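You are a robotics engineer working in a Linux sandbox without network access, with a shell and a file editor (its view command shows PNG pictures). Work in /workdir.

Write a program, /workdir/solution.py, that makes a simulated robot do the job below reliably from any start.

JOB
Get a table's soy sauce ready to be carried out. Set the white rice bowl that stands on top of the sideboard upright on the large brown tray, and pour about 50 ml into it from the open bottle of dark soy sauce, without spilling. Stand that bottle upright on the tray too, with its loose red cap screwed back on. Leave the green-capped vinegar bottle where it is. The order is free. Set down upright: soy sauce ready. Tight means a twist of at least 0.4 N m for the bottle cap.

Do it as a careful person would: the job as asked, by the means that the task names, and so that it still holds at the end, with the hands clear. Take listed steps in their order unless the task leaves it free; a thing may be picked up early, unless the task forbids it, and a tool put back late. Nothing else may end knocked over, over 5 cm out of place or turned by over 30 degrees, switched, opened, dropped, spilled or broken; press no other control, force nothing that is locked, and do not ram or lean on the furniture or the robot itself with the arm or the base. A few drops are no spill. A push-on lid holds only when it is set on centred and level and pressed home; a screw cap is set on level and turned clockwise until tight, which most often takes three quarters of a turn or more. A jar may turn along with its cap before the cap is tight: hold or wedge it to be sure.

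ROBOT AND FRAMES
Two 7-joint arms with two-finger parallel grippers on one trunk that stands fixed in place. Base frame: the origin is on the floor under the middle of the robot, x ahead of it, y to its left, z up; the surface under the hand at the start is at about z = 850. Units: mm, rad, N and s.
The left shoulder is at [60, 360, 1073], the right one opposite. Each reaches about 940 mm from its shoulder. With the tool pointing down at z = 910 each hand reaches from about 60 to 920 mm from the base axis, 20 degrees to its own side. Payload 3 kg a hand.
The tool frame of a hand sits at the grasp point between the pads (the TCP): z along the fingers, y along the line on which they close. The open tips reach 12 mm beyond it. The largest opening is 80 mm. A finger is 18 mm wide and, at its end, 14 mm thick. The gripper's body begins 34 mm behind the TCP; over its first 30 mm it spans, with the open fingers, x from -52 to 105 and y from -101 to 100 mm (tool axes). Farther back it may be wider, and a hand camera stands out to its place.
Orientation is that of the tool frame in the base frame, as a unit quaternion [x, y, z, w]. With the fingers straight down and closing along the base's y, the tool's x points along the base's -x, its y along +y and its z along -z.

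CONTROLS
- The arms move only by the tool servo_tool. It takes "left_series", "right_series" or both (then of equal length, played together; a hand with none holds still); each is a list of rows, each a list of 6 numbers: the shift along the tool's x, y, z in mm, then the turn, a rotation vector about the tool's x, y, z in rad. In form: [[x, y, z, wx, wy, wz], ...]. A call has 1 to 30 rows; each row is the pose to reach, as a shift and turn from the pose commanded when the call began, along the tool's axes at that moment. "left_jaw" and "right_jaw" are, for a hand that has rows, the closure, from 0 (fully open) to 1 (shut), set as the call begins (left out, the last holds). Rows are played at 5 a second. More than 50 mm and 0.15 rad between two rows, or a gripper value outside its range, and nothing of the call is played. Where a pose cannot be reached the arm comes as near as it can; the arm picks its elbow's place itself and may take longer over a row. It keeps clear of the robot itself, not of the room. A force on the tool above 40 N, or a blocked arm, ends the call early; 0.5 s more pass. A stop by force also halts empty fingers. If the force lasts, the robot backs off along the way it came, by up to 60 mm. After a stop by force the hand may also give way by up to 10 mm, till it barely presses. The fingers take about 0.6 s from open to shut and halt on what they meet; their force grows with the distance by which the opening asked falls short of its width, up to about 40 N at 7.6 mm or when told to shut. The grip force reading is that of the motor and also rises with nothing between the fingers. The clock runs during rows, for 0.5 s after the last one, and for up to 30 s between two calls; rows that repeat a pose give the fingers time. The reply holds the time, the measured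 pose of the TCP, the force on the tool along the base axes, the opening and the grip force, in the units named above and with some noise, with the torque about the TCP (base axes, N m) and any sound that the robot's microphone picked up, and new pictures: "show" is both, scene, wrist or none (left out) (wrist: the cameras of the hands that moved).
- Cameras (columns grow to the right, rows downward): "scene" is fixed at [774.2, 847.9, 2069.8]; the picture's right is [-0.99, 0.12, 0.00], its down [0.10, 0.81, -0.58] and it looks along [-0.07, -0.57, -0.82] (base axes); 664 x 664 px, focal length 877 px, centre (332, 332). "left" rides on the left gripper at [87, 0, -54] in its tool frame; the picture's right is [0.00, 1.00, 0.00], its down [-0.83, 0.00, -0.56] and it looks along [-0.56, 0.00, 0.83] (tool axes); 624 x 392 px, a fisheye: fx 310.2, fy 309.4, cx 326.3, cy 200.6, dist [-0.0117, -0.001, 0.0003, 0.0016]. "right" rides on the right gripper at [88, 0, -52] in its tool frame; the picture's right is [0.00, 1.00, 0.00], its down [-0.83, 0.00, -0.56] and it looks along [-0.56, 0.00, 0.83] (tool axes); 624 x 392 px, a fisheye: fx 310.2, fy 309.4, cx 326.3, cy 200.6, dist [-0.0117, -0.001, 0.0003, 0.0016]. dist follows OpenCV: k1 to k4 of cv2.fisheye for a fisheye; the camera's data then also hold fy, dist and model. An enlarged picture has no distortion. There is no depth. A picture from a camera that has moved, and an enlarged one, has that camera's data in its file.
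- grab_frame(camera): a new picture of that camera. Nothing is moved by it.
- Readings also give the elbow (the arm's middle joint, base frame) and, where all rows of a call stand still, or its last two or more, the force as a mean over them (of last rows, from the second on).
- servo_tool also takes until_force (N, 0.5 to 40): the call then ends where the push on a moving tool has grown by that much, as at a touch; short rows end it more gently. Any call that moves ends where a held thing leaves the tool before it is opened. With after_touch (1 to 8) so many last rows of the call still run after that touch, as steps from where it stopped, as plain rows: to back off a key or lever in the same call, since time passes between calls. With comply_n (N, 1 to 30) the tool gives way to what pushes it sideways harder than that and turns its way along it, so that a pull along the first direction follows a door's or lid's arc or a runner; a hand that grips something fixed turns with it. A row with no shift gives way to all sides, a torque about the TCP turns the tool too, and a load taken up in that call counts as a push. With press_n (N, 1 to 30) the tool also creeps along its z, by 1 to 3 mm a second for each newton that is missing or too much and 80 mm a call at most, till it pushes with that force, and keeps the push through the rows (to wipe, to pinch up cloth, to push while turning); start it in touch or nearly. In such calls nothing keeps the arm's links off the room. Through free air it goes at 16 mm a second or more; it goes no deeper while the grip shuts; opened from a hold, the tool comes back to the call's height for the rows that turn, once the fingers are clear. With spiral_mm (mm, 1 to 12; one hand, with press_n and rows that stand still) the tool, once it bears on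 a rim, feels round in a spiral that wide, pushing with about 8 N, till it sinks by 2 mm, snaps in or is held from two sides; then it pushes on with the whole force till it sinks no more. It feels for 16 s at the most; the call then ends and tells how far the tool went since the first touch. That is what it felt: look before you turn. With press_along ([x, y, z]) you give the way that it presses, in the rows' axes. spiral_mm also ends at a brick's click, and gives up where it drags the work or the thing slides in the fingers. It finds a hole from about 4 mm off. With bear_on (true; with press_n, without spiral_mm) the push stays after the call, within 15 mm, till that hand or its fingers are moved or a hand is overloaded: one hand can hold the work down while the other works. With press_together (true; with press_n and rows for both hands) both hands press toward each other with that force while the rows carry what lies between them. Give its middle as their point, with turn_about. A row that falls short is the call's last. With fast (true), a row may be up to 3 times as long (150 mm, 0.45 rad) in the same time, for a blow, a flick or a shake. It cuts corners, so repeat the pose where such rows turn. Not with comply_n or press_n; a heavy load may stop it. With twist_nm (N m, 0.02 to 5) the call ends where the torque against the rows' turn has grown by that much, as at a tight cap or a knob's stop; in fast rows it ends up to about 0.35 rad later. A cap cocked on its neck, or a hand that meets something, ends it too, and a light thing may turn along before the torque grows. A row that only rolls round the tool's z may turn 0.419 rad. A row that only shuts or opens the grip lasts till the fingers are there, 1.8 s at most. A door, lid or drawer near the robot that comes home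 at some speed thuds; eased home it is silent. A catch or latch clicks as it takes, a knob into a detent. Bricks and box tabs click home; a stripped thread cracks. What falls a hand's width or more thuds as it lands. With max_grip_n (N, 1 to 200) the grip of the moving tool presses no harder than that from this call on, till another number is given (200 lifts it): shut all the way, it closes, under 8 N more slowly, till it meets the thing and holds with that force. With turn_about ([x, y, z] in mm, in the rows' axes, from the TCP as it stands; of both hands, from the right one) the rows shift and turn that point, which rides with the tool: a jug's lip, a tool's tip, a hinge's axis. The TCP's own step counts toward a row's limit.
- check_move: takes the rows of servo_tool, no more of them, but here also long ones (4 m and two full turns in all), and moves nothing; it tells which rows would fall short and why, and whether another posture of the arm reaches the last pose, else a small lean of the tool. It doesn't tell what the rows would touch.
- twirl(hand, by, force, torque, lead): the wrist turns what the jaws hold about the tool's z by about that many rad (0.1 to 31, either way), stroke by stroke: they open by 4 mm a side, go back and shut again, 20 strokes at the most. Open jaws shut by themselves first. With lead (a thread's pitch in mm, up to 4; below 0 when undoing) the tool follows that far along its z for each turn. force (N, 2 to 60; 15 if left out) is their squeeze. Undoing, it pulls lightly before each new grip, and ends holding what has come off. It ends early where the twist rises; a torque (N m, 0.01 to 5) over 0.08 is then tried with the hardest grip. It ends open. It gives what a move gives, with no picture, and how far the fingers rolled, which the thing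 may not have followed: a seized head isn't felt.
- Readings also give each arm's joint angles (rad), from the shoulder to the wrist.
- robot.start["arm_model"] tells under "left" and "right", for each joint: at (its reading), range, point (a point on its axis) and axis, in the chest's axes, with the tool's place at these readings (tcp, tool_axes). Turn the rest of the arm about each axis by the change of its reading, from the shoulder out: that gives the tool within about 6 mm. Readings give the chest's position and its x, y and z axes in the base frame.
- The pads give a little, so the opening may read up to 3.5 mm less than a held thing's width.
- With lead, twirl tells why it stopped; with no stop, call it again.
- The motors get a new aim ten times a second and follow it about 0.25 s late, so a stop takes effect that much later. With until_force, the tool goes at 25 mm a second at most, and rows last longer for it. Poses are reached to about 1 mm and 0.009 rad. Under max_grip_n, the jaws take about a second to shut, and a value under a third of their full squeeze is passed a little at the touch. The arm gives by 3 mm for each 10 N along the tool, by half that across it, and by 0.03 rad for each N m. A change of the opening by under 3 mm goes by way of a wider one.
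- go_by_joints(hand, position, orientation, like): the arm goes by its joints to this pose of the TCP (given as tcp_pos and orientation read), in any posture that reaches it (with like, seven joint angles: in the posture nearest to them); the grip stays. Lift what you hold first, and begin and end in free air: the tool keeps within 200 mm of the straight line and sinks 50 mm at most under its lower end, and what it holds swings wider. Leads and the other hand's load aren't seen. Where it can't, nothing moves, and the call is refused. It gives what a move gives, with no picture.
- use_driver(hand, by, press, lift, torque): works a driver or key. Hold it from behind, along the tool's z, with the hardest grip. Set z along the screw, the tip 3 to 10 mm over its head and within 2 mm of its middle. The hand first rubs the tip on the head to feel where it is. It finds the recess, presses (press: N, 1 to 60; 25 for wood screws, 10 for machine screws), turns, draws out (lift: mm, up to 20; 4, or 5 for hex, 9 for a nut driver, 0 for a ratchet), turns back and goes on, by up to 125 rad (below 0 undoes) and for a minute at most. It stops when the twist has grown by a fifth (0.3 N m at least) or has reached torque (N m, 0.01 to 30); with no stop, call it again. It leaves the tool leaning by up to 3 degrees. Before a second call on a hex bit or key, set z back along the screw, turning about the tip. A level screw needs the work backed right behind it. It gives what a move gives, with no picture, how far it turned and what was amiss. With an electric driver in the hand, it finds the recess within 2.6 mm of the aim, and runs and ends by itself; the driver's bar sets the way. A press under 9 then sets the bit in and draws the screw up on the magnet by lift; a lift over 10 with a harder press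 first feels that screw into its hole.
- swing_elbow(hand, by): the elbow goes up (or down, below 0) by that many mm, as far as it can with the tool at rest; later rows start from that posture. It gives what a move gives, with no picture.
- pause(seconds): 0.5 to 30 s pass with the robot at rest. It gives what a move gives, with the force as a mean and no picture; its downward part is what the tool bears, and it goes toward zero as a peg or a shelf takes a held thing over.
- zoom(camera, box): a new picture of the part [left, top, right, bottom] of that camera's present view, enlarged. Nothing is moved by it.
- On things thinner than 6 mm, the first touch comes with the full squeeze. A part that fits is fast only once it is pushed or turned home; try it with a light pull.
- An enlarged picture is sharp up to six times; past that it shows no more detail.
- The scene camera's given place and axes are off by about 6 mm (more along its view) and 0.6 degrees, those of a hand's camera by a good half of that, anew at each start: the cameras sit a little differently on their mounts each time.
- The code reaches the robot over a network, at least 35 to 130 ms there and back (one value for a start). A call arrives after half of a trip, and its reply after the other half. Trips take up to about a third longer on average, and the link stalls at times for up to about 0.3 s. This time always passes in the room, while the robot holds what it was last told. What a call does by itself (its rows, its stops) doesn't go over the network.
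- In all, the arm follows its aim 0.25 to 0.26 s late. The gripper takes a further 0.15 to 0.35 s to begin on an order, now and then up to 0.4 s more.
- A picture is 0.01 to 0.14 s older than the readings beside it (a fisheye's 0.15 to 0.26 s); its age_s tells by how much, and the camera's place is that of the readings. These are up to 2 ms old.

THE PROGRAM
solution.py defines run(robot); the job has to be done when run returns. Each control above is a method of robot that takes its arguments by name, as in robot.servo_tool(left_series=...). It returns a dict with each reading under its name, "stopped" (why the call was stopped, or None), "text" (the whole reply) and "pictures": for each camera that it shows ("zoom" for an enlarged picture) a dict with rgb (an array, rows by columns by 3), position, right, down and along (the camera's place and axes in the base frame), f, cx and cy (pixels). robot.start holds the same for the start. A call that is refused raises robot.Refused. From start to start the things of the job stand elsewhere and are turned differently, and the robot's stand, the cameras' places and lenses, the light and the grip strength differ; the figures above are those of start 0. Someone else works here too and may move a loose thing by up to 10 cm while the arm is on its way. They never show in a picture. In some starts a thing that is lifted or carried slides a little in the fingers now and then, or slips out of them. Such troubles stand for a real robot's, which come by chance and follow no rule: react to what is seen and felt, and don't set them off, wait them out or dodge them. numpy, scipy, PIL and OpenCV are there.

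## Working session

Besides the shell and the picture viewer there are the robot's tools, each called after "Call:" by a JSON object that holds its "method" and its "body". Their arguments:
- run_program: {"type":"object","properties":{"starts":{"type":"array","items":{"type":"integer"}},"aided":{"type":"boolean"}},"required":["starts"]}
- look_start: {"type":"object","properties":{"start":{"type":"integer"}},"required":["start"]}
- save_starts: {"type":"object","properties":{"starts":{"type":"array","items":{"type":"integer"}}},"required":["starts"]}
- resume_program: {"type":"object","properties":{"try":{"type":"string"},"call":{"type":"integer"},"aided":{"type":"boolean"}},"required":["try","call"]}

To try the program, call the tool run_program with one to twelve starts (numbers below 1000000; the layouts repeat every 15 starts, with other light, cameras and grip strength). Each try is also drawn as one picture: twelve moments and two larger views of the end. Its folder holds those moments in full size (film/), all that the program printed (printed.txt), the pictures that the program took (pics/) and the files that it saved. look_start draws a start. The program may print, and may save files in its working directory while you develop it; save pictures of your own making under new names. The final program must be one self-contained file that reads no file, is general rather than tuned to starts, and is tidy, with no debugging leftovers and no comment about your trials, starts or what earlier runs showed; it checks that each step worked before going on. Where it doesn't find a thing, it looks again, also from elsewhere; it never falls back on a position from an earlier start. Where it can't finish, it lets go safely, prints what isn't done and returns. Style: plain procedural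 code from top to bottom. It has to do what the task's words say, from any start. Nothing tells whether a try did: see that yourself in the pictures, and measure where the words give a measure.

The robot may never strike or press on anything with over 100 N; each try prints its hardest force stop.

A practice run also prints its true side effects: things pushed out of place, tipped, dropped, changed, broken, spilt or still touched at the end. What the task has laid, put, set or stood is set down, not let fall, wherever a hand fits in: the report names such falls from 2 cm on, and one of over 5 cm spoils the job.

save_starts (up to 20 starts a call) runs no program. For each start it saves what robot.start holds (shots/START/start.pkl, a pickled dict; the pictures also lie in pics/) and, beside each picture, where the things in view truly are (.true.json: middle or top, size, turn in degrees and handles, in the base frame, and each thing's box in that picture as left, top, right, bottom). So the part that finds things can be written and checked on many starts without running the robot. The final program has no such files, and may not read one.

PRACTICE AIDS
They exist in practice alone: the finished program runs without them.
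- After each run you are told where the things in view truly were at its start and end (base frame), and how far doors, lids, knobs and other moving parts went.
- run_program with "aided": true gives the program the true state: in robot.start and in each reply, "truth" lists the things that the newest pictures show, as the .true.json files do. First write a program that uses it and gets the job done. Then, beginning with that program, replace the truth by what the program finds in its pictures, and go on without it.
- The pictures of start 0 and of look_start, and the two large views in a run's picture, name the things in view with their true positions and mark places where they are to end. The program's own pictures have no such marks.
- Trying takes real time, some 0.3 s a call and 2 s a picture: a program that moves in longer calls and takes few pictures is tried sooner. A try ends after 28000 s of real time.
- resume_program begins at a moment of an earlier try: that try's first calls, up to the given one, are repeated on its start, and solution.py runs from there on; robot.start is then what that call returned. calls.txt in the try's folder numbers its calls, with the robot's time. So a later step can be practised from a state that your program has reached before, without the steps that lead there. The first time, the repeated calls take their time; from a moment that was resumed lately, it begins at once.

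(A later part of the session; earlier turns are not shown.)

```bash
cd /workdir && cat p/j_cap.py p/k_job.py p/g_look.py
```

```text
# ---------------------------------------------------------------- the cap

STROKE = rad(30)                  # the screwing hand turns this far to either side of the holding hand's line
LEAD = 3. / (2 * math.pi)         # mm that the cap sinks for each rad


def cap_grips(leans=LEANS):
    return top_grips('cap', CAP_HEIGHT, leans)


def neck_grips():
    return top_grips('bottle', BOTTLE_HEIGHT - 3, (0, -20, -40), 23.)


def closed_bottle_grips():
    return top_grips('bottle', CLOSED - 6, LEANS)


def over_bottle(foot, height, azimuth):
    return foot + height * UP, frame(azimuth, rad(90))


def capping_grip(foot, least=5.):
    """A grip with which the left hand can hold the bottle at a place while the right one caps it, or None."""
    for grip, _ in usable('left', holding_grips(), foot, least):
        above = [over_bottle(foot, height, grip['azimuth'] + turn)
                 for height in (CLOSED, HOVER + 50) for turn in (-rad(55), rad(55))]
        if room(None, above[:2], hand_shape(80), 'bottle') > 20 and all(posture('right', at) is not None for at in above):
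            return grip
    return None


def capping_spots():
    """Spots where the bottle doesn't bar the way to the cap, can be capped, and can be picked up from above."""
    places = list(itertools.islice(table_places('bottle', [560., -80.], 110.), 40))
    spots, bottle, cap = [], WORLD.pop('bottle'), WORLD.get('cap')
    on_cap = [] if cap is None else [grip for grip, _ in itertools.islice(usable('right', cap_grips(), cap, 3.), 4)]
    for least, foot in itertools.product((18., 10.), places):
        WORLD['bottle'] = foot + least * UP
        if len(spots) == 8 or (on_cap and not any(usable('right', on_cap, cap, 3.))):
            continue
        grip = capping_grip(foot, least)
        if grip and (cap is None or np.linalg.norm(foot - cap) > 120) and any(usable('left', closed_bottle_grips(), foot)):
            spots += [(foot, grip['azimuth']), (foot, grip['azimuth'] - rad(15))]
    WORLD['bottle'] = bottle
    return spots


def way_over_bottle(hand, grip, start, q):
    """A route that brings the cap over the bottle, and the azimuth at which it arrives, or None."""
    for azimuth in np.radians([-75, -120, -165, -30]):
        goal, end = (grip_pose(grip, WORLD['bottle'] + (top - CAP_HEIGHT) * UP, azimuth) for top in (HOVER, CLOSED))
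        way = route(hand, start, goal, q, loaded_shape(grip), 'cap')
        if way and follow(hand, [goal, end], way[1]) is not None and room(hand, [end], hand_shape(50), 'bottle') > 15:
            return way[0], azimuth
    return None


def check_cap(robot):
    """Measures by its lower rim how the cap sits in the right hand."""
    grip = GRIP['right']
    p, R = pose('right')
    foot = p + R @ grip['foot']
    foot, share = fit_outline(closer(robot, wide_view(robot, 'right'), 'cap', foot), 'cap rim', foot)
    if share < 0.6:
        raise Trouble('the cap does not sit well in the fingers')
    grip['foot'] = R.T @ (foot - p)


def seat_cap(robot, azimuth):
    """Lines the carried cap up with the neck and lowers it till it sits on the thread. Where it
    lands on the neck's lip instead, it is lifted and tried again, farther and farther to the side."""
    grip = GRIP['right']
    for k in range(24):
        if k % 6 == 0:
            glide(robot, 'right', grip_pose(grip, WORLD['bottle'] + (HOVER - CAP_HEIGHT) * UP, azimuth))
            locate(robot, 'right', 'bottle')
            check_cap(robot)
            glide(robot, 'right', grip_pose(grip, WORLD['bottle'] + (HOVER - CAP_HEIGHT) * UP, azimuth))
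        aside = 0.4 * math.sqrt(k) * heading(k * rad(137.5))
        glide(robot, 'right', grip_pose(grip, WORLD['bottle'] + aside + (BOTTLE_HEIGHT + 5) * UP, azimuth), within=0.8)
        felt = feel_down(robot, 'right', 21, 4.)
        p, R = pose('right')
        if felt and (p + R @ grip['foot'] - WORLD['bottle'])[2] + CAP_HEIGHT < SEATED + 4:
            return
    raise Trouble('the cap does not go onto the neck')


def twist():
    """The torque between the two hands about the upright, in the screwing sense."""
    return (STATE['right_moment'][2] - STATE['left_moment'][2]) / 2


def screw_cap(robot, line):
    """Turns the seated cap clockwise, stroke by stroke, and then gently on till it is tight.
    A cap that jams at the very beginning sits askew, and is turned back first."""
    def grip_anew():
        set_jaw(robot, 'right', 40)
        top = max(SEATED - LEAD * sum(TURNS), CLOSED)
        start, goal = pose('right'), over_bottle(WORLD['bottle'], top, line + STROKE)
        play(robot, 'right', [between(start, goal, min(k / 8, 1)) for k in range(1, 11)], until_force=6.)
        glide(robot, 'right', goal, within=1.)
        set_jaw(robot, 'right', 0)
        if not gripping('right'):
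            raise Trouble('the cap is not between the fingers')

    def jams(by):
        p, R = pose('right')
        poses = [(p - (np.sign(by) + LEAD * turn) * UP, rotation(-turn * UP) @ R) for turn in np.linspace(0, by, 9)]
        stopped = play(robot, 'right', poses, twist_nm=0.3 if by > 0 else 1.)['stopped']
        TURNS.append(-turn_between(R, pose('right')[1])[2])
        return stopped

    for _ in range(14):
        grip_anew()
        if jams(2 * STROKE):
            if sum(TURNS) > 2:
                break
            jams(-TURNS[-1] - STROKE)
    else:
        raise Trouble('the cap does not screw down')
    grip_anew()
    twists = []
    while len(twists) < 28 and max(twists, default=0) < TIGHT:
        p, R = pose('right')
        play(robot, 'right', [(p, rotation(-rad(2) * UP) @ R)] * 2)
        twists.append(twist())
        if sum(value > 0.47 for value in twists) == 5:
            break
    if max(twists) < 0.45:
        raise Trouble('the cap does not get tight')


# ---------------------------------------------------------------- the job

def bowl_spots():
    """Spots on the tray where the bowl can be poured into and doesn't bar the way to the bottle."""
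    places = list(itertools.islice(tray_places('bowl', [660., 400.]), 20))
    spots, bowl = [], WORLD['bowl']
    for least, foot in itertools.product((16., 8.), places):
        WORLD['bowl'] = foot
        if 'poured' in DONE or choose_grip('left', pouring_grips(), way_to_pour, least):
            spots.append((foot, None))
        if len(spots) == 3:
            break
    WORLD['bowl'] = bowl
    return spots


def bring_bowl(robot):
    """Stands the bowl on the tray with the left hand, or moves it into that hand's reach with the right one."""
    if not bowl_spots():
        return bring_to_capping_spot(robot)
    if move_thing(robot, 'left', rim_grips(), bowl_spots):
        return
    if not move_thing(robot, 'right', rim_grips(), lambda: any_way_round(table_places('bowl', [560., -100.], 60.))):
        raise Trouble('the bowl cannot be gripped')


def pour_sauce(robot):
    if 'left camera' not in DONE:
        calibrate(robot, 'left', 'bowl', rad(160))
    grip = choose_grip('left', pouring_grips(), way_to_pour)
    if grip is None:
        return bring_to_capping_spot(robot)
    spots = capping_spots() + [(WORLD['bottle'], grip['azimuth'])]
    pick_up(robot, 'left', grip)
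    check_bottle(robot)
    plan = way_to_pour('left', GRIP['left'], pose('left'), joints('left'))
    if plan is None:
        raise Trouble('the bottle cannot be brought to the bowl')
    for target in plan[0]:
        glide(robot, 'left', target)
    try:
        volume = pour(robot, plan[1])
    finally:
        if 'left' in CARRYING:
            tilt_bottle(robot, plan[1], 0., rad(3))
    print(f'The bowl holds about {volume:.0f} ml.')
    if volume < WANTED - 8:
        raise Trouble('too little sauce came out')
    DONE.add('poured')
    set_down(robot, 'left', lambda: spots)


def bring_to_capping_spot(robot):
    """Moves the bottle into the open: by its side or, while it has no cap, by its neck."""
    if move_thing(robot, 'left', pouring_grips(), capping_spots):
        return
    for hand in HANDS if 'cap on' not in DONE else ():
        if move_thing(robot, hand, neck_grips(), lambda: any_way_round(foot for foot, _ in capping_spots())):
            return
    raise Trouble('the bottle cannot be brought to where both hands reach it')


def bring_cap_nearer(robot):
    ideal = WORLD['cap'][:2] - [150, 100]
    if not move_thing(robot, 'right', cap_grips(), lambda: any_way_round(table_places('cap', ideal, 110.))):
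        raise Trouble('the cap cannot be gripped')


def put_cap_on(robot):
    """Sets the cap on the neck. A cap that is in the way, or that only a leaning hand can get, is first put nearer."""
    if capping_grip(WORLD['bottle']) is None or np.linalg.norm(WORLD['bottle'] - WORLD['cap']) < 90:
        return bring_to_capping_spot(robot) if capping_spots() else bring_cap_nearer(robot)
    if 'right camera' not in DONE:
        calibrate(robot, 'right', 'bottle', rad(-75))
    grip = choose_grip('right', cap_grips([0]), way_over_bottle)
    if grip is None:
        return bring_cap_nearer(robot)
    pick_up(robot, 'right', grip)
    plan = way_over_bottle('right', GRIP['right'], pose('right'), joints('right'))
    if plan is None:
        raise Trouble('the cap cannot be brought to the bottle')
    for target in plan[0]:
        glide(robot, 'right', target)
    seat_cap(robot, plan[1])
    withdraw(robot, 'right')
    DONE.add('cap on')
    TURNS.clear()
    del WORLD['cap']
    locate(robot, 'right', 'bottle')


def tighten_cap(robot):
    """Holds the bottle on the table with the left hand and screws the cap tight with the right one."""
    grip = capping_grip(WORLD['bottle'])
    if grip is None:
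        return bring_to_capping_spot(robot)
    take(robot, 'left', grip)
    hover = over_bottle(WORLD['bottle'], HOVER, grip['azimuth'] + STROKE)
    fly(robot, 'right', hover, posture('right', hover))
    locate(robot, 'right', 'bottle')
    GRIP['right'] = cap_grips([0])[0]
    glide(robot, 'right', over_bottle(WORLD['bottle'], HOVER - 15, grip['azimuth'] + STROKE))
    screw_cap(robot, grip['azimuth'])
    DONE.add('tight')


def bring_bottle(robot):
    ideal = WORLD['bottle'][:2]
    if not move_thing(robot, 'left', closed_bottle_grips(), lambda: any_way_round(tray_places('bottle', ideal))):
        raise Trouble('the closed bottle cannot be gripped')


def clear_hands(robot):
    """Sets down whatever is carried, lets go of everything and parks both hands."""
    for hand in HANDS[::-1]:
        if hand in CARRYING:
            name, here = GRIP[hand]['name'], pose(hand)[0][:2]
            set_down(robot, hand, lambda: any_way_round(table_places(name, here, 60.), 20))
        if hand in GRIP:
            withdraw(robot, hand)
        park(robot, hand)


def steps_left():
    """What is still to do, as (words, step)."""
    return [(words, step) for words, step, done in (
        ('the bowl is not on the tray', bring_bowl, 'bowl' in WORLD and on_tray('bowl')),
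        ('the sauce is not poured', pour_sauce, 'poured' in DONE),
        ('the cap is not on the bottle', put_cap_on, 'cap on' in DONE),
        ('the cap is not screwed tight', tighten_cap, 'tight' in DONE),
        ('the bottle is not on the tray', bring_bottle, 'bottle' in WORLD and on_tray('bottle'))) if not done]


def run(robot):
    for table in (STATE, WORLD, ROUGH, WOOD, GRIP, FAILED, CARRYING, TURNS, DONE):
        table.clear()
    remember(robot.start)
    read_arms(robot.start)
    MOUNT.update(left=np.zeros(3), right=np.zeros(3))
    surveyed, troubles = False, 0
    for _ in range(30):
        try:
            clear_hands(robot)
            if not surveyed:
                survey(robot)
                if not steps_left():
                    print('Soy sauce ready.')
                    return
            steps_left()[0][1](robot)
            surveyed = bool(steps_left())
        except (Trouble, robot.Refused) as trouble:
            print(f'Trying again: {trouble}.')
            surveyed, troubles = surveyed and isinstance(trouble, Rethink), troubles + 1
            if troubles == 8:
                break
    try:
        clear_hands(robot)
    except (Trouble, robot.Refused) as trouble:
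        print(f'The hands could not be cleared: {trouble}.')
    print('Not done: ' + '; '.join(words for words, _ in steps_left()) + '.')


# ---------------------------------------------------------------- looking

def wide_view(robot, hand):
    return add_cues(make_view(hand, robot.grab_frame(camera=hand)['pictures'][hand]))


def closer(robot, view, shape, foot):
    """An enlarged view of a shape, unless it is large in the wide view already."""
    radius, height = OUTLINE[shape][0]
    middle = foot + height * UP
    half = int(max(52, (radius + 18) * view['focal'][0] / np.linalg.norm(middle - view['position'])))
    if half > 130:
        return view
    u, v = np.clip(project(view, middle), half, np.array(view['rgb'].shape[1::-1]) - half).astype(int).tolist()
    reply = robot.zoom(camera=view['hand'], box=[u - half, v - half, u + half, v + half])
    return make_view(view['hand'], reply['pictures']['zoom'])


def shape_of(name):
    if name != 'bottle' or 'cap on' not in DONE:
        return name
    return 'closed bottle' if 'tight' in DONE else 'capped bottle'


def search(views, name, low, high):
    """The good matches for a thing, best first, that lie on the table and aren't some other thing."""
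    normal, front, wall = WORLD['edges']
    others = [other for other in ('pot', 'tin', 'vinegar', 'bowl') if other != name and other in WORLD]
    return [on_floor(foot) for score, foot in candidates(views, shape_of(name), low, high, count=5)
            if score > 0.35 and front < foot[:2] @ normal < wall
            and all(np.linalg.norm((foot - WORLD[other])[:2]) > BULK[other][0] + 5 for other in others)]


def read_table(views):
    """Finds the table's edges, the tray and all things in some views. Gives the names of what is missing."""
    WORLD.clear()
    WORLD['edges'] = normal, front, wall = find_edges(views)
    low, high = np.array([front - 50, SEEN_Y[0]]), np.array([wall + 50, SEEN_Y[1]])
    _, middle, yaw = find_tray(views, low, high, np.radians(np.arange(0, 180, 6)))
    score, *WORLD['tray'] = max((find_tray([view], middle - 20, middle + 20, yaw + np.radians(np.arange(-5, 6)))
                                 for view in views), key=lambda match: match[0])
    missing = ['tray'] if score < 0.1 else []
    if candidates(views, 'closed bottle', low, high)[0][0] > max(0.4, candidates(views, 'cap', low, high)[0][0]):
        DONE.add('cap on')
    else:
        DONE.difference_update(('cap on', 'tight'))
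    for name in ('pot', 'tin', 'vinegar', 'bowl', 'bottle') + (() if 'cap on' in DONE else ('cap',)):
        found = search(views, name, low, high)
        if found:
            WORLD[name] = ROUGH[name] = found[0]
        else:
            missing.append(name)
    return missing


def survey(robot):
    """Looks over the whole table with both hands; from more places if something isn't found."""
    views = []
    for places in ({'left': [(470., 400.), (470., 100.)], 'right': [(470., -430.), (470., -150.)]},
                   {'left': [(570., 300., rad(75)), (570., 50., rad(75))], 'right': [(570., -200., rad(75))]}):
        for hand in HANDS:
            set_jaw(robot, hand, 80)
            for place in places[hand]:
                overlook(robot, hand, *place)
                views.append(wide_view(robot, hand))
            park(robot, hand)
        missing = read_table(views)
        if not missing:
            return
    needed = [name for name in missing if name in ('tray', 'bowl', 'bottle', 'cap')]
    if needed:
        raise Trouble('not found: ' + ', '.join(needed))


def check_neighbours(view):
    """Notes where the tin and the vinegar bottle are if a view shows them well away from their known places."""
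    for name in WORLD.keys() & {'tin', 'vinegar'}:
        score, foot = candidates([view], name, WORLD[name][:2] - 110, WORLD[name][:2] + 110, count=1)[0]
        if score > 0.6 and np.linalg.norm(foot - WORLD[name]) > 30:
            WORLD[name] = ROUGH[name] = foot


def locate(robot, hand, name):
    """Measures a standing thing from near by, also if it has been moved a little."""
    view, shape = wide_view(robot, hand), shape_of(name)
    check_neighbours(view)
    for guess in [WORLD[name]] + search([view], name, WORLD[name][:2] - 130, WORLD[name][:2] + 130)[:3]:
        foot, share = fit_outline(closer(robot, view, shape, guess), shape, guess)
        if share > 0.6 and abs(foot[2] - on_floor(foot)[2]) < 12:
            break
    else:
        raise Trouble(f'the {name} is not standing where it was')
    WORLD[name] = on_floor(foot)
    # The survey errs alike for things that stand close together.
    if name == 'cap' and np.linalg.norm(WORLD[name] - ROUGH[name]) < 20:
        WORLD.update({other: ROUGH[other] + WORLD[name] - ROUGH[name] for other in WORLD.keys() & {'tin', 'vinegar'}})
    return foot, view


def tray_moved(robot, hand):
    """Looks at the tray again. If it has clearly gone elsewhere, notes that and says so."""
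    middle, yaw = WORLD['tray']
    view = wide_view(robot, hand)
    stayed = find_tray([view], middle - 12, middle + 12, yaw + np.radians([-3, 0, 3]))[0]
    score, *tray = find_tray([view], middle - 120, middle + 120, yaw + np.radians(np.arange(-30, 31, 3)))
    if score < max(0.1, 1.5 * stayed):
        return False
    WORLD['tray'] = tray
    return True


def calibrate(robot, hand, name, azimuth):
    """Finds how a hand's camera sits on its mount, by looking at one thing from three sides."""
    equations, seen = [], []
    for k, turn in enumerate(np.radians([-55, 55, 0])):
        target = WORLD[name] + HOVER * UP, frame(azimuth + turn, rad(90))
        if k == 0:
            fly(robot, hand, target, posture(hand, target))
        glide(robot, hand, target)
        foot, view = locate(robot, hand, name)
        equations.append(np.c_[np.eye(3)[:, :2], -view['axes'].T])
        seen.append(foot - on_floor(foot)[2] * UP)
    equations, seen = np.concatenate(equations), np.concatenate(seen)
    solution = np.linalg.lstsq(equations, seen, rcond=None)[0]
    if abs(equations @ solution - seen).max() > 1.5:
        raise Trouble(f'the {name} did not stay put')
    WORLD[name] = on_floor(solution)
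    MOUNT[hand] = MOUNT[hand] + solution[2:]
    DONE.add(hand + ' camera')
```

```bash
cd /workdir && sed -n 122,160p runs/023_start107/log.txt | cut -c1-260; echo; sed -n 122,152p runs/023_start105/log.txt | cut -c1-260
```

```text
[204 t362] turned 253 twist 0.58 L [-0.02, 0.0, -0.57] F [-0.2, -0.9, -0.5]
[205 t363] turned 253 twist 0.60 L [0.0, -0.04, -0.62] F [0.1, 0.0, 0.1]
[214 t380] == bring_bottle
[214 t380] take left bottle az 220
[219 t387] locate left bottle [560.9 -77.1 849.3] share 0.94 err [0.9 0.9] tilt 0
[222 t388] locate left bottle [560.8 -77.2 849.2] share 0.94 err [0.8 0.8] tilt 0
[224 t392] took left bottle w 29.0 F [0.0, -0.4, 0.0]
[225 t392]     carry left bottle tcp [560.7, -77.2, 1005.8] w 29.0 gf 38.7 F [0.7, -0.5, -1.1] M [0.03, 0.0, 0.01] rows 3 []
[226 t394]     carry left bottle tcp [560.8, -77.2, 1029.5] w 29.0 gf 39.0 F [-0.3, 0.3, -2.1] M [0.0, 0.01, -0.01] rows 3 []
[227 t395]   stopped: stopped in row 11 (left hand): the held thing left the tool; the commanded pose is now the measured one
[227 t395]     carry left bottle tcp [599.6, 126.4, 1029.2] w 0.0 gf 30.1 F [0.7, 1.3, -0.4] M [-0.14, 0.05, -0.02] rows 16 ['stopped in row 11 (left hand): the held thing left the tool; the commanded pose is now the measured one']
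[227 t398] Trying again: the bottle slipped out of the left hand.
[243 t420] table [] edges (np.float64(496.0), np.float64(992.0)) tray [710. 376.] 78 err [-2. -5.] tilt 0 | bowl [675. 391.] err [-4. -3.] tilt; bottle [572. -15.] err [-3. -3.] tilt; vinegar [ 853. -232.] err [-5. -2.] tilt; tin [875. -84.] err [-3. -4.] tilt
[243 t420] == bring_bottle
[243 t420] take left bottle az 220
[248 t429] locate left bottle [576.4 -12.1 849.1] share 0.94 err [ 1.4 -0.1] tilt 0
[251 t431] locate left bottle [576.2 -12.1 849.3] share 0.96 err [ 1.2 -0.1] tilt 0
[254 t436] took left bottle w 28.8 F [0.5, -0.4, 0.2]
[255 t436]     carry left bottle tcp [577.2, -11.6, 1004.9] w 28.8 gf 38.9 F [-0.5, 0.3, -2.5] M [-0.04, 0.04, -0.04] rows 3 []
[256 t437]   stopped: stopped in row 3 (left hand): the held thing left the tool; the commanded pose is now the measured one
[256 t437]     carry left bottle tcp [577.1, -11.2, 1026.8] w 0.0 gf 30.8 F [0.3, 0.1, 0.7] M [-0.02, 0.02, 0.01] rows 3 ['stopped in row 3 (left hand): the held thing left the tool; the commanded pose is now the measured one']
[256 t439] Trying again: the bottle slipped out of the left hand.
[272 t462] table [] edges (np.float64(496.0), np.float64(994.0)) tray [714. 376.] 78 err [ 2. -5.] tilt 0 | bowl [678. 391.] err [-1. -3.] tilt; bottle [575. -18.] err [-2. -3.] tilt; vinegar [ 853. -232.] err [-5. -2.] tilt; tin [875. -84.] err [-3. -4.] tilt
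[272 t462] == bring_bottle
[272 t462] take left bottle az 220
[277 t471] locate left bottle [578.8 -14.6 848.9] share 0.98 err [1.8 0.4] tilt 0
[280 t473] locate left bottle [578.7 -14.7 849.3] share 0.98 err [1.7 0.3] tilt 0
[282 t477] took left bottle w 28.8 F [-0.9, 0.1, 0.6]
[283 t477]     carry left bottle tcp [578.7, -14.7, 1005.8] w 28.8 gf 38.7 F [-0.6, -0.1, -2.4] M [0.05, 0.01, 0.0] rows 3 []
[284 t478]     carry left bottle tcp [578.8, -14.8, 1029.0] w 28.8 gf 38.7 F [0.4, 0.9, -1.6] M [0.0, -0.02, -0.06] rows 3 []
[285 t479]     carry left bottle tcp [637.0, 270.2, 1028.5] w 28.8 gf 39.0 F [-1.0, 0.1, -2.6] M [-0.02, -0.01, 0.01] rows 14 []
[286 t483] tray_moved False
[287 t483]     carry left bottle tcp [636.3, 270.3, 1008.5] w 28.8 gf 39.4 F [-0.4, -0.9, -1.5] M [-0.01, 0.0, 0.01] rows 3 []
[288 t484]   stopped: stopped in row 24 (left hand): the force on the tool changed by as much as was asked; the commanded pose now l
[288 t484]     carry left bottle tcp [636.1, 270.3, 984.5] w 28.8 gf 38.8 F [-0.5, 0.1, -2.0] M [0.01, 0.01, -0.04] rows 30 ["stopped in row 24 (left hand): the force on the tool changed by as much as was asked; the commanded pose now lies on the row's line, a
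[288 t490] felt True foot [636.5 268.9 854.2] F [-0.5, 0.1, -2.0]
[292 t492] locate left bottle [636.8 268.4 853.1] share 0.97 err [0.8 0.4] tilt 0
[306 t512] table [] edges (np.float64(496.0), np.float64(996.0)) tray [710. 376.] 78 err [-2. -5.] tilt 0 | bowl [678. 391.] err [-1. -3.] tilt; bottle [635. 264.] err [-1. -4.] tilt; vinegar [ 853. -232.] err [-5. -2.] tilt; tin [875. -84.] err [-3. -4.] tilt
[306 t512] Soy sauce ready.

[203 t337] turned 254 twist 0.60 L [-0.03, -0.01, -0.59] F [0.4, -0.6, 0.6]
[212 t354] == bring_bottle
[212 t354] take left bottle az 190
[217 t361] locate left bottle [ 605.4 -241.1  849.2] share 0.97 err [ 1.4 -0.1] tilt 0
[220 t362] locate left bottle [ 605.4 -241.1  848.8] share 0.94 err [ 1.4 -0.1] tilt 0
[222 t366] took left bottle w 28.9 F [-0.2, -0.3, 0.1]
[223 t366]     carry left bottle tcp [603.4, -242.0, 1006.3] w 28.9 gf 42.1 F [-0.1, -1.0, -1.8] M [0.0, 0.0, -0.03] rows 3 []
[224 t367]   stopped: stopped in row 3 (left hand): the held thing left the tool; the commanded pose is now the measured one
[224 t367]     carry left bottle tcp [602.7, -242.6, 1030.0] w 0.1 gf 32.5 F [0.4, 0.2, -0.9] M [0.0, 0.01, 0.03] rows 3 ['stopped in row 3 (left hand): the held thing left the tool; the commanded pose is now the measured one']
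[224 t369] Trying again: the bottle slipped out of the left hand.
[228 t374] Trying again: the left hand fell short of its goal.
[242 t394] table [] edges (np.float64(544.0), np.float64(1038.0)) tray [790. 284.] 15 err [-3. -6.] tilt 0 | bowl [693. 301.] err [-10.  -2.] ti; bottle [ 599. -249.] err [-5. -1.] tilt; vinegar [ 910. -235.] err [-5. -5.] tilt; tin [920. -84.] err [-8. -4.] t
[242 t394] == bring_bottle
[242 t394] take left bottle az 190
[247 t404] locate left bottle [ 606.1 -248.3  849.1] share 0.92 err [ 2.1 -0.3] tilt 0
[247 t404] Trying again: the bottle has to be gripped another way.
[261 t423] table [] edges (np.float64(544.0), np.float64(1036.0)) tray [790. 284.] 15 err [-3. -6.] tilt 0 | bowl [696. 298.] err [-7. -5.] tilt; bottle [ 599. -249.] err [-5. -1.] tilt; vinegar [ 907. -235.] err [-8. -5.] tilt; tin [920. -84.] err [-8. -4.] t
[261 t423] == bring_bottle
[261 t423] take left bottle az 160
[266 t433] locate left bottle [ 606.  -249.7  849.2] share 0.99 err [ 2.  -1.7] tilt 0
[269 t434] locate left bottle [ 606.1 -249.9  849. ] share 0.93 err [ 2.1 -1.9] tilt 0
[271 t438] took left bottle w 28.6 F [0.4, -0.2, -0.3]
[272 t438]     carry left bottle tcp [602.7, -248.8, 1007.2] w 28.6 gf 42.2 F [0.7, -0.2, -1.2] M [0.0, -0.01, -0.06] rows 3 []
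[273 t440]     carry left bottle tcp [603.2, -249.0, 1030.0] w 28.6 gf 42.2 F [-0.9, 0.4, -2.0] M [0.04, 0.03, -0.02] rows 3 []
[274 t441]     carry left bottle tcp [680.9, 180.3, 1031.6] w 28.6 gf 42.2 F [0.0, -0.8, -1.4] M [0.03, 0.02, 0.04] rows 19 []
[275 t446] tray_moved False
[276 t446]     carry left bottle tcp [681.1, 181.2, 1011.9] w 28.6 gf 42.5 F [0.7, 0.7, -1.5] M [0.02, 0.0, 0.02] rows 3 []
[277 t448]   stopped: stopped in row 25 (left hand): the force on the tool changed by as much as was asked; the commanded pose now l
[277 t448]     carry left bottle tcp [681.5, 181.4, 986.4] w 28.6 gf 41.8 F [0.3, 0.5, -1.8] M [0.0, -0.02, 0.01] rows 30 ["stopped in row 25 (left hand): the force on the tool changed by as much as was asked; the commanded pose now lies on the row's line, as 
[277 t453] felt True foot [684.1 180.4 854.3] F [0.3, 0.5, -1.8]
[281 t456] locate left bottle [684.  179.9 853.4] share 0.97 err [ 2.  -2.1] tilt 0
```

```bash
cd /workdir && grep -l "slipped" runs/*/printed.txt; grep -h "slipped" runs/*/printed.txt | sort | uniq -c; ls runs | wc -l; ls runs/022_start107; cat runs/022_start107/printed.txt; grep -n "left the tool" runs/*/calls.txt | cut -c1-250 | head -20; head -5 runs/022_start107/calls.txt
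```

```text
runs/022_start105/printed.txt
runs/022_start107/printed.txt
runs/022_start114/printed.txt
runs/023_start105/printed.txt
runs/023_start107/printed.txt
      4 Trying again: the bottle slipped out of the left hand.
      1 [224 t369] Trying again: the bottle slipped out of the left hand.
      1 [227 t398] Trying again: the bottle slipped out of the left hand.
      1 [256 t439] Trying again: the bottle slipped out of the left hand.
76
calls.txt
film
film.png
pics
printed.txt
solution.py
Trying again: no place was found for the bowl.
Trying again: the bottle slipped out of the left hand.
Trying again: the bottle slipped out of the left hand.
Trying again: the bottle is not standing where it was.
Trying again: the bottle is not standing where it was.
Trying again: the bottle is not standing where it was.
Trying again: the bottle is not standing where it was.
Trying again: the bottle is not standing where it was.
Not done: the sauce is not poured; the cap is not on the bottle; the cap is not screwed tight; the bottle is not on the tray.
1 2.5 s go_by_joints
2 4.0 s go_by_joints
3 4.8 s servo_tool
4 7.0 s go_by_joints
5 7.0 s grab_frame
```

```bash
cd /workdir && cat p/c_see.py p/d_fit.py
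```

```text
# ---------------------------------------------------------------- pictures

def make_view(hand, picture):
    axes = np.array([picture['right'], picture['down'], picture['along']], float)
    return dict(hand=hand, rgb=np.asarray(picture['rgb'], np.float32), axes=axes,
                position=np.array(picture['position'], float) + MOUNT[hand] @ axes,
                focal=np.array([picture['f'], picture.get('fy', picture['f'])], float),
                centre=np.array([picture['cx'], picture['cy']], float),
                dist=picture['dist'] if picture.get('model') == 'fisheye' else None)


def project(view, points):
    q = (points - view['position']) @ view['axes'].T
    if view['dist'] is None:
        scale = 1 / np.maximum(q[..., 2], 1e-3)
    else:
        r = np.hypot(q[..., 0], q[..., 1]) + 1e-9
        t = np.arctan2(r, q[..., 2])
        scale = t * np.polyval([*view['dist'][::-1], 1], t * t) / r
    return view['centre'] + view['focal'] * q[..., :2] * scale[..., None]


def sample(image, pixels, outside=0.):
    pixels = pixels.astype(np.float32)
    return cv2.remap(image, pixels[..., 0], pixels[..., 1], cv2.INTER_LINEAR, borderValue=(outside,) * 4)


def plane(xs, ys, z):
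    x, y = np.meshgrid(xs, ys, indexing='ij')
    return np.dstack([x, y, np.full(x.shape, z)])


def ramp(value, zero, one):
    return np.clip((value - zero) / (one - zero), 0, 1)


def add_cues(view):
    """Adds soft colour masks to a wide view. They are relative to the table's wood, whose
    colour is learnt from each camera's first view, so light and colour cast drop out."""
    logs = np.log(cv2.GaussianBlur(view['rgb'], (0, 0), 0.7) + 4)
    colour = np.dstack([logs.mean(2), logs[..., 0] - logs[..., 1], logs[..., 2] - logs[..., 1]])
    if view['hand'] not in WOOD:
        table = plane(np.arange(560, 940, 10.), np.arange(-300, 300, 10.), TABLE)
        WOOD[view['hand']] = np.nanmedian(sample(colour, project(view, table), np.nan), axis=(0, 1))
    light, red, blue = (colour - WOOD[view['hand']]).transpose(2, 0, 1)
    wooden = (abs(red) < 0.05) & (abs(blue) < 0.05) & (abs(light) < 0.7)
    if wooden.mean() > 0.03:
        light = light - np.median(light[wooden])
    grey = ramp(red, -0.08, -0.18)
    view.update(seen=(view['rgb'].sum(2) > 0).astype(np.float32), light=light, grey=grey,
                white=grey * ramp(light, 0.3, 0.7), dark=ramp(light, -0.2, -0.6),
                red=ramp(red, 0.15, 0.4) * ramp(blue, 0.22, 0.14), reddish=np.clip(red, -0.2, 0.2) * 5,
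                pink=ramp(red, 0.08, 0.2) * ramp(blue, 0.12, 0.2), green=ramp(red, -0.35, -0.55) * ramp(blue, 0.05, -0.1),
                yellow=np.clip(-blue, -0.08, 0.15) * 10)
    return view


# ---------------------------------------------------------------- finding things roughly

CELL = 3.
# What each thing looks like: level annuli as (cue, height over the foot, inner radius, outer radius, weight).
PATTERN = {
    'bowl': (('white', 59, 42, 50, 1), ('white', 59, 58, 68, -1)),
    'cap': (('red', 11, 0, 13, 1), ('red', 11, 22, 30, -1)),
    'closed bottle': (('red', 130, 0, 13, 1), ('red', 130, 25, 33, -1)),
    'vinegar': (('green', 129, 0, 12, 1), ('green', 129, 26, 34, -1)),
    'tin': (('pink', 105.5, 0, 44, 1), ('pink', 105.5, 50, 60, -1)),
    'pot': (('white', 190, 90, 110, 0.7), ('white', 190, 125, 140, -0.7),
            ('grey', 25, 90, 110, 1), ('grey', 25, 125, 140, -1)),
    'bottle': (('grey', 15, 0, 20, 0.4), ('grey', 45, 0, 20, 0.4), ('grey', 15, 32, 42, -0.4), ('grey', 45, 32, 42, -0.4),
               ('dark', 12, 0, 20, 0.3), ('dark', 55, 0, 20, 0.3), ('dark', 30, 32, 42, -0.6),
               ('reddish', 115.5, 11, 16, 0.6), ('reddish', 115.5, 18, 24, -0.6)),
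}
PATTERN['capped bottle'] = PATTERN['closed bottle']


def annulus(inner, outer):
    n = int(outer / CELL) + 1
    r = np.hypot(*np.mgrid[-n:n + 1, -n:n + 1]) * CELL
    kernel = ramp(r, inner - CELL, inner) * ramp(r, outer + CELL / 2, outer - CELL / 2)
    return (kernel / kernel.sum()).astype(np.float32)


def candidates(views, pattern, low, high, floor=TABLE, count=3):
    """The places between the corners low and high that match a pattern best, as (score, foot point)."""
    pad = max(part[3] for part in PATTERN[pattern])
    xs, ys = (np.arange(a - pad, b + pad, CELL) for a, b in zip(low, high))
    total, weight = np.zeros((2, len(xs), len(ys)))
    for view in views:
        pixels = {h: project(view, plane(xs, ys, floor + h)) for h in {part[1] for part in PATTERN[pattern]}}
        seen = sample(view['seen'], pixels[max(pixels)])
        weight += seen
        for cue, height, inner, outer, share in PATTERN[pattern]:
            total += seen * share * cv2.filter2D(sample(view[cue], pixels[height]), -1, annulus(inner, outer))
    feet = plane(xs, ys, floor)
    score = np.where(((feet[..., :2] >= low) & (feet[..., :2] <= high)).all(2), total / np.maximum(weight, 1), -9)
    found = []
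    for _ in range(count):
        best = np.unravel_index(score.argmax(), score.shape)
        found.append((score[best], feet[best]))
        score[np.linalg.norm(feet - feet[best], axis=2) < 40] = -9
    return found


def tray_distance(points, half, corner):
    """Signed distance of points (in the tray's axes) from a rounded rectangle."""
    d = abs(points) - (half - corner)
    return np.linalg.norm(np.maximum(d, 0), axis=-1) + np.minimum(d.max(-1), 0) - corner


def turned(yaw):
    return np.array([[math.cos(yaw), -math.sin(yaw)], [math.sin(yaw), math.cos(yaw)]])


def find_tray(views, low, high, yaws):
    """Matches the tray's rim, which is yellower than the wood. Gives score, middle and yaw."""
    cell, n = 4., 70
    xs, ys = (np.arange(a - n * cell, b + n * cell, cell) for a, b in zip(low, high))
    feet = plane(xs, ys, TABLE + 15)
    image = np.zeros(feet.shape[:2], np.float32)
    for view in views:
        flat = sample(view['yellow'], project(view, feet))
        image += np.clip(flat - cv2.GaussianBlur(flat, (0, 0), 4), -0.4, 0.4) / len(views)
    offsets = np.mgrid[-n:n + 1, -n:n + 1].transpose(1, 2, 0) * cell
    best = (-1., None, None)
    for yaw in yaws:
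        d = tray_distance(offsets @ turned(yaw), TRAY_OUTER, 45.)
        band = np.exp(-((d + 12) / 7) ** 2)
        score = cv2.matchTemplate(image, (band / band.sum()).astype(np.float32), cv2.TM_CCORR)
        i, j = np.unravel_index(score.argmax(), score.shape)
        if score[i, j] > best[0]:
            best = (score[i, j], feet[i + n, j + n, :2], yaw)
    return best


def find_edges(views):
    """The table's front edge and the wall, as parallel lines: their normal and both offsets along it."""
    us, vs = np.arange(350, 1200, 2.), np.arange(-250, 450, 10.)
    best = (0., None, None)
    for yaw in np.radians(np.arange(-10, 10.5, 1)):
        points = plane(us, vs, TABLE)
        points[..., :2] = points[..., :2] @ turned(yaw).T
        light = np.concatenate([sample(view['light'], project(view, points)) for view in views], axis=1)
        steps = np.median(light[4:] - light[:-4], axis=1)
        if steps.max() > best[0]:
            best = (steps.max(), yaw, steps)
    _, yaw, steps = best
    middle = us[2:-2]
    wall = middle[np.where(middle > 800, steps, 0).argmax()]
    front = middle[np.where(middle < wall - 300, steps, 0).argmax()]
    return turned(yaw)[:, 0], front, wall


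# ---------------------------------------------------------------- measuring things closely

# The circles (radius, height over the foot) whose outline is fitted.
OUTLINE = {
    'bowl': ((53.5, 58.5), (49, 37), (42.8, 23), (34, 10), (23, 0)),
    'bottle': ((15.15, RING_HEIGHT - 0.5), (15.15, RING_HEIGHT + 0.2)),
    'cap': ((15, 0), (15, 15), (14.2, 16)),
    'cap rim': ((15, 0), (15, 1)),
    'capped bottle': ((15.15, RING_HEIGHT - 0.5), (15, SEATED - 1), (14.2, SEATED)),
    'closed bottle': ((15.15, RING_HEIGHT - 0.5), (15, CLOSED - 1), (14.2, CLOSED)),
}


def outline(view, shape, foot, R):
    """Points of a shape (relative to its foot) evenly spread along its outline in a view,
    and the outline's outward normals there. Stretches that show badly are left out."""
    a = np.linspace(0, 2 * math.pi, 96, endpoint=False)
    model = np.concatenate([np.c_[r * np.cos(a), r * np.sin(a), np.full(len(a), h)] for r, h in OUTLINE[shape]])
    pixels = project(view, foot + model @ R.T)
    hull = cv2.convexHull(pixels.astype(np.float32), returnPoints=False)[:, 0]
    hull = np.r_[hull, hull[0]]
    length = np.r_[0, np.cumsum(np.linalg.norm(np.diff(pixels[hull], axis=0), axis=1))]
    at = np.linspace(0, length[-1], 90, endpoint=False)
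    points = np.stack([np.interp(at, length, model[hull, k]) for k in range(3)], axis=1)
    pixels = project(view, foot + points @ R.T)
    along = np.roll(pixels, -1, axis=0) - np.roll(pixels, 1, axis=0)
    normals = np.c_[along[:, 1], -along[:, 0]] / np.linalg.norm(along, axis=1)[:, None]
    normals *= np.sign(np.sum(normals * (pixels - pixels.mean(0))))
    good = ((pixels > 4) & (pixels < np.array(view['rgb'].shape[1::-1]) - 5)).all(1)
    if shape == 'bowl':
        good &= points[:, 2] > 55
    if shape in ('bottle', 'cap rim'):
        eye = ((view['position'] - foot) @ R)[:2]
        good &= points[:, :2] @ eye / np.linalg.norm(eye) > (-5 if shape == 'bottle' else 5)
    return points[good] @ R.T, normals[good]


def fit_outline(view, shape, foot, R=np.eye(3), reach=8.):
    """Shifts a shape till its outline lies on the picture's edges. Gives its
    foot point and the share of the outline that was found."""
    rgb = cv2.GaussianBlur(view['rgb'], (0, 0), 1.)
    if shape == 'bowl':
        image = np.log(rgb[..., 2] + 20)
    else:
        image = (rgb[..., 0] - rgb[..., 1]) / (rgb[..., 0] + rgb[..., 1] + 30) * 2
    share = 0.
    for reach in (reach, reach / 2, 1.5, 1.):
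        points, normals = outline(view, shape, foot, R)
        if len(points) < 15:
            return foot, 0.
        scale = view['focal'][0] / np.linalg.norm(foot + points.mean(0) - view['position'])
        pixels = project(view, foot + points)
        offsets = np.arange(-reach * scale - 4, reach * scale + 4, 0.25)
        profile = sample(image, pixels[:, None] + offsets[:, None] * normals[:, None], np.nan)
        fall = np.nan_to_num(profile[:, :-12] - profile[:, 12:])
        edges = pixels + offsets[6 + fall.argmax(1), None] * normals
        strong = fall.max(1) > 0.04
        if strong.sum() < 15:
            return foot, 0.

        def misfit(shift):
            return np.sum((project(view, foot + shift + points) - edges) * normals, axis=1)[strong] / scale
        fit = least_squares(misfit, np.zeros(3), loss='cauchy', f_scale=max(reach / 8, 0.5 / scale))
        foot, share = foot + fit.x, np.sum(abs(fit.fun) < max(0.35, 1 / scale)) / len(points)
    return foot, share
```

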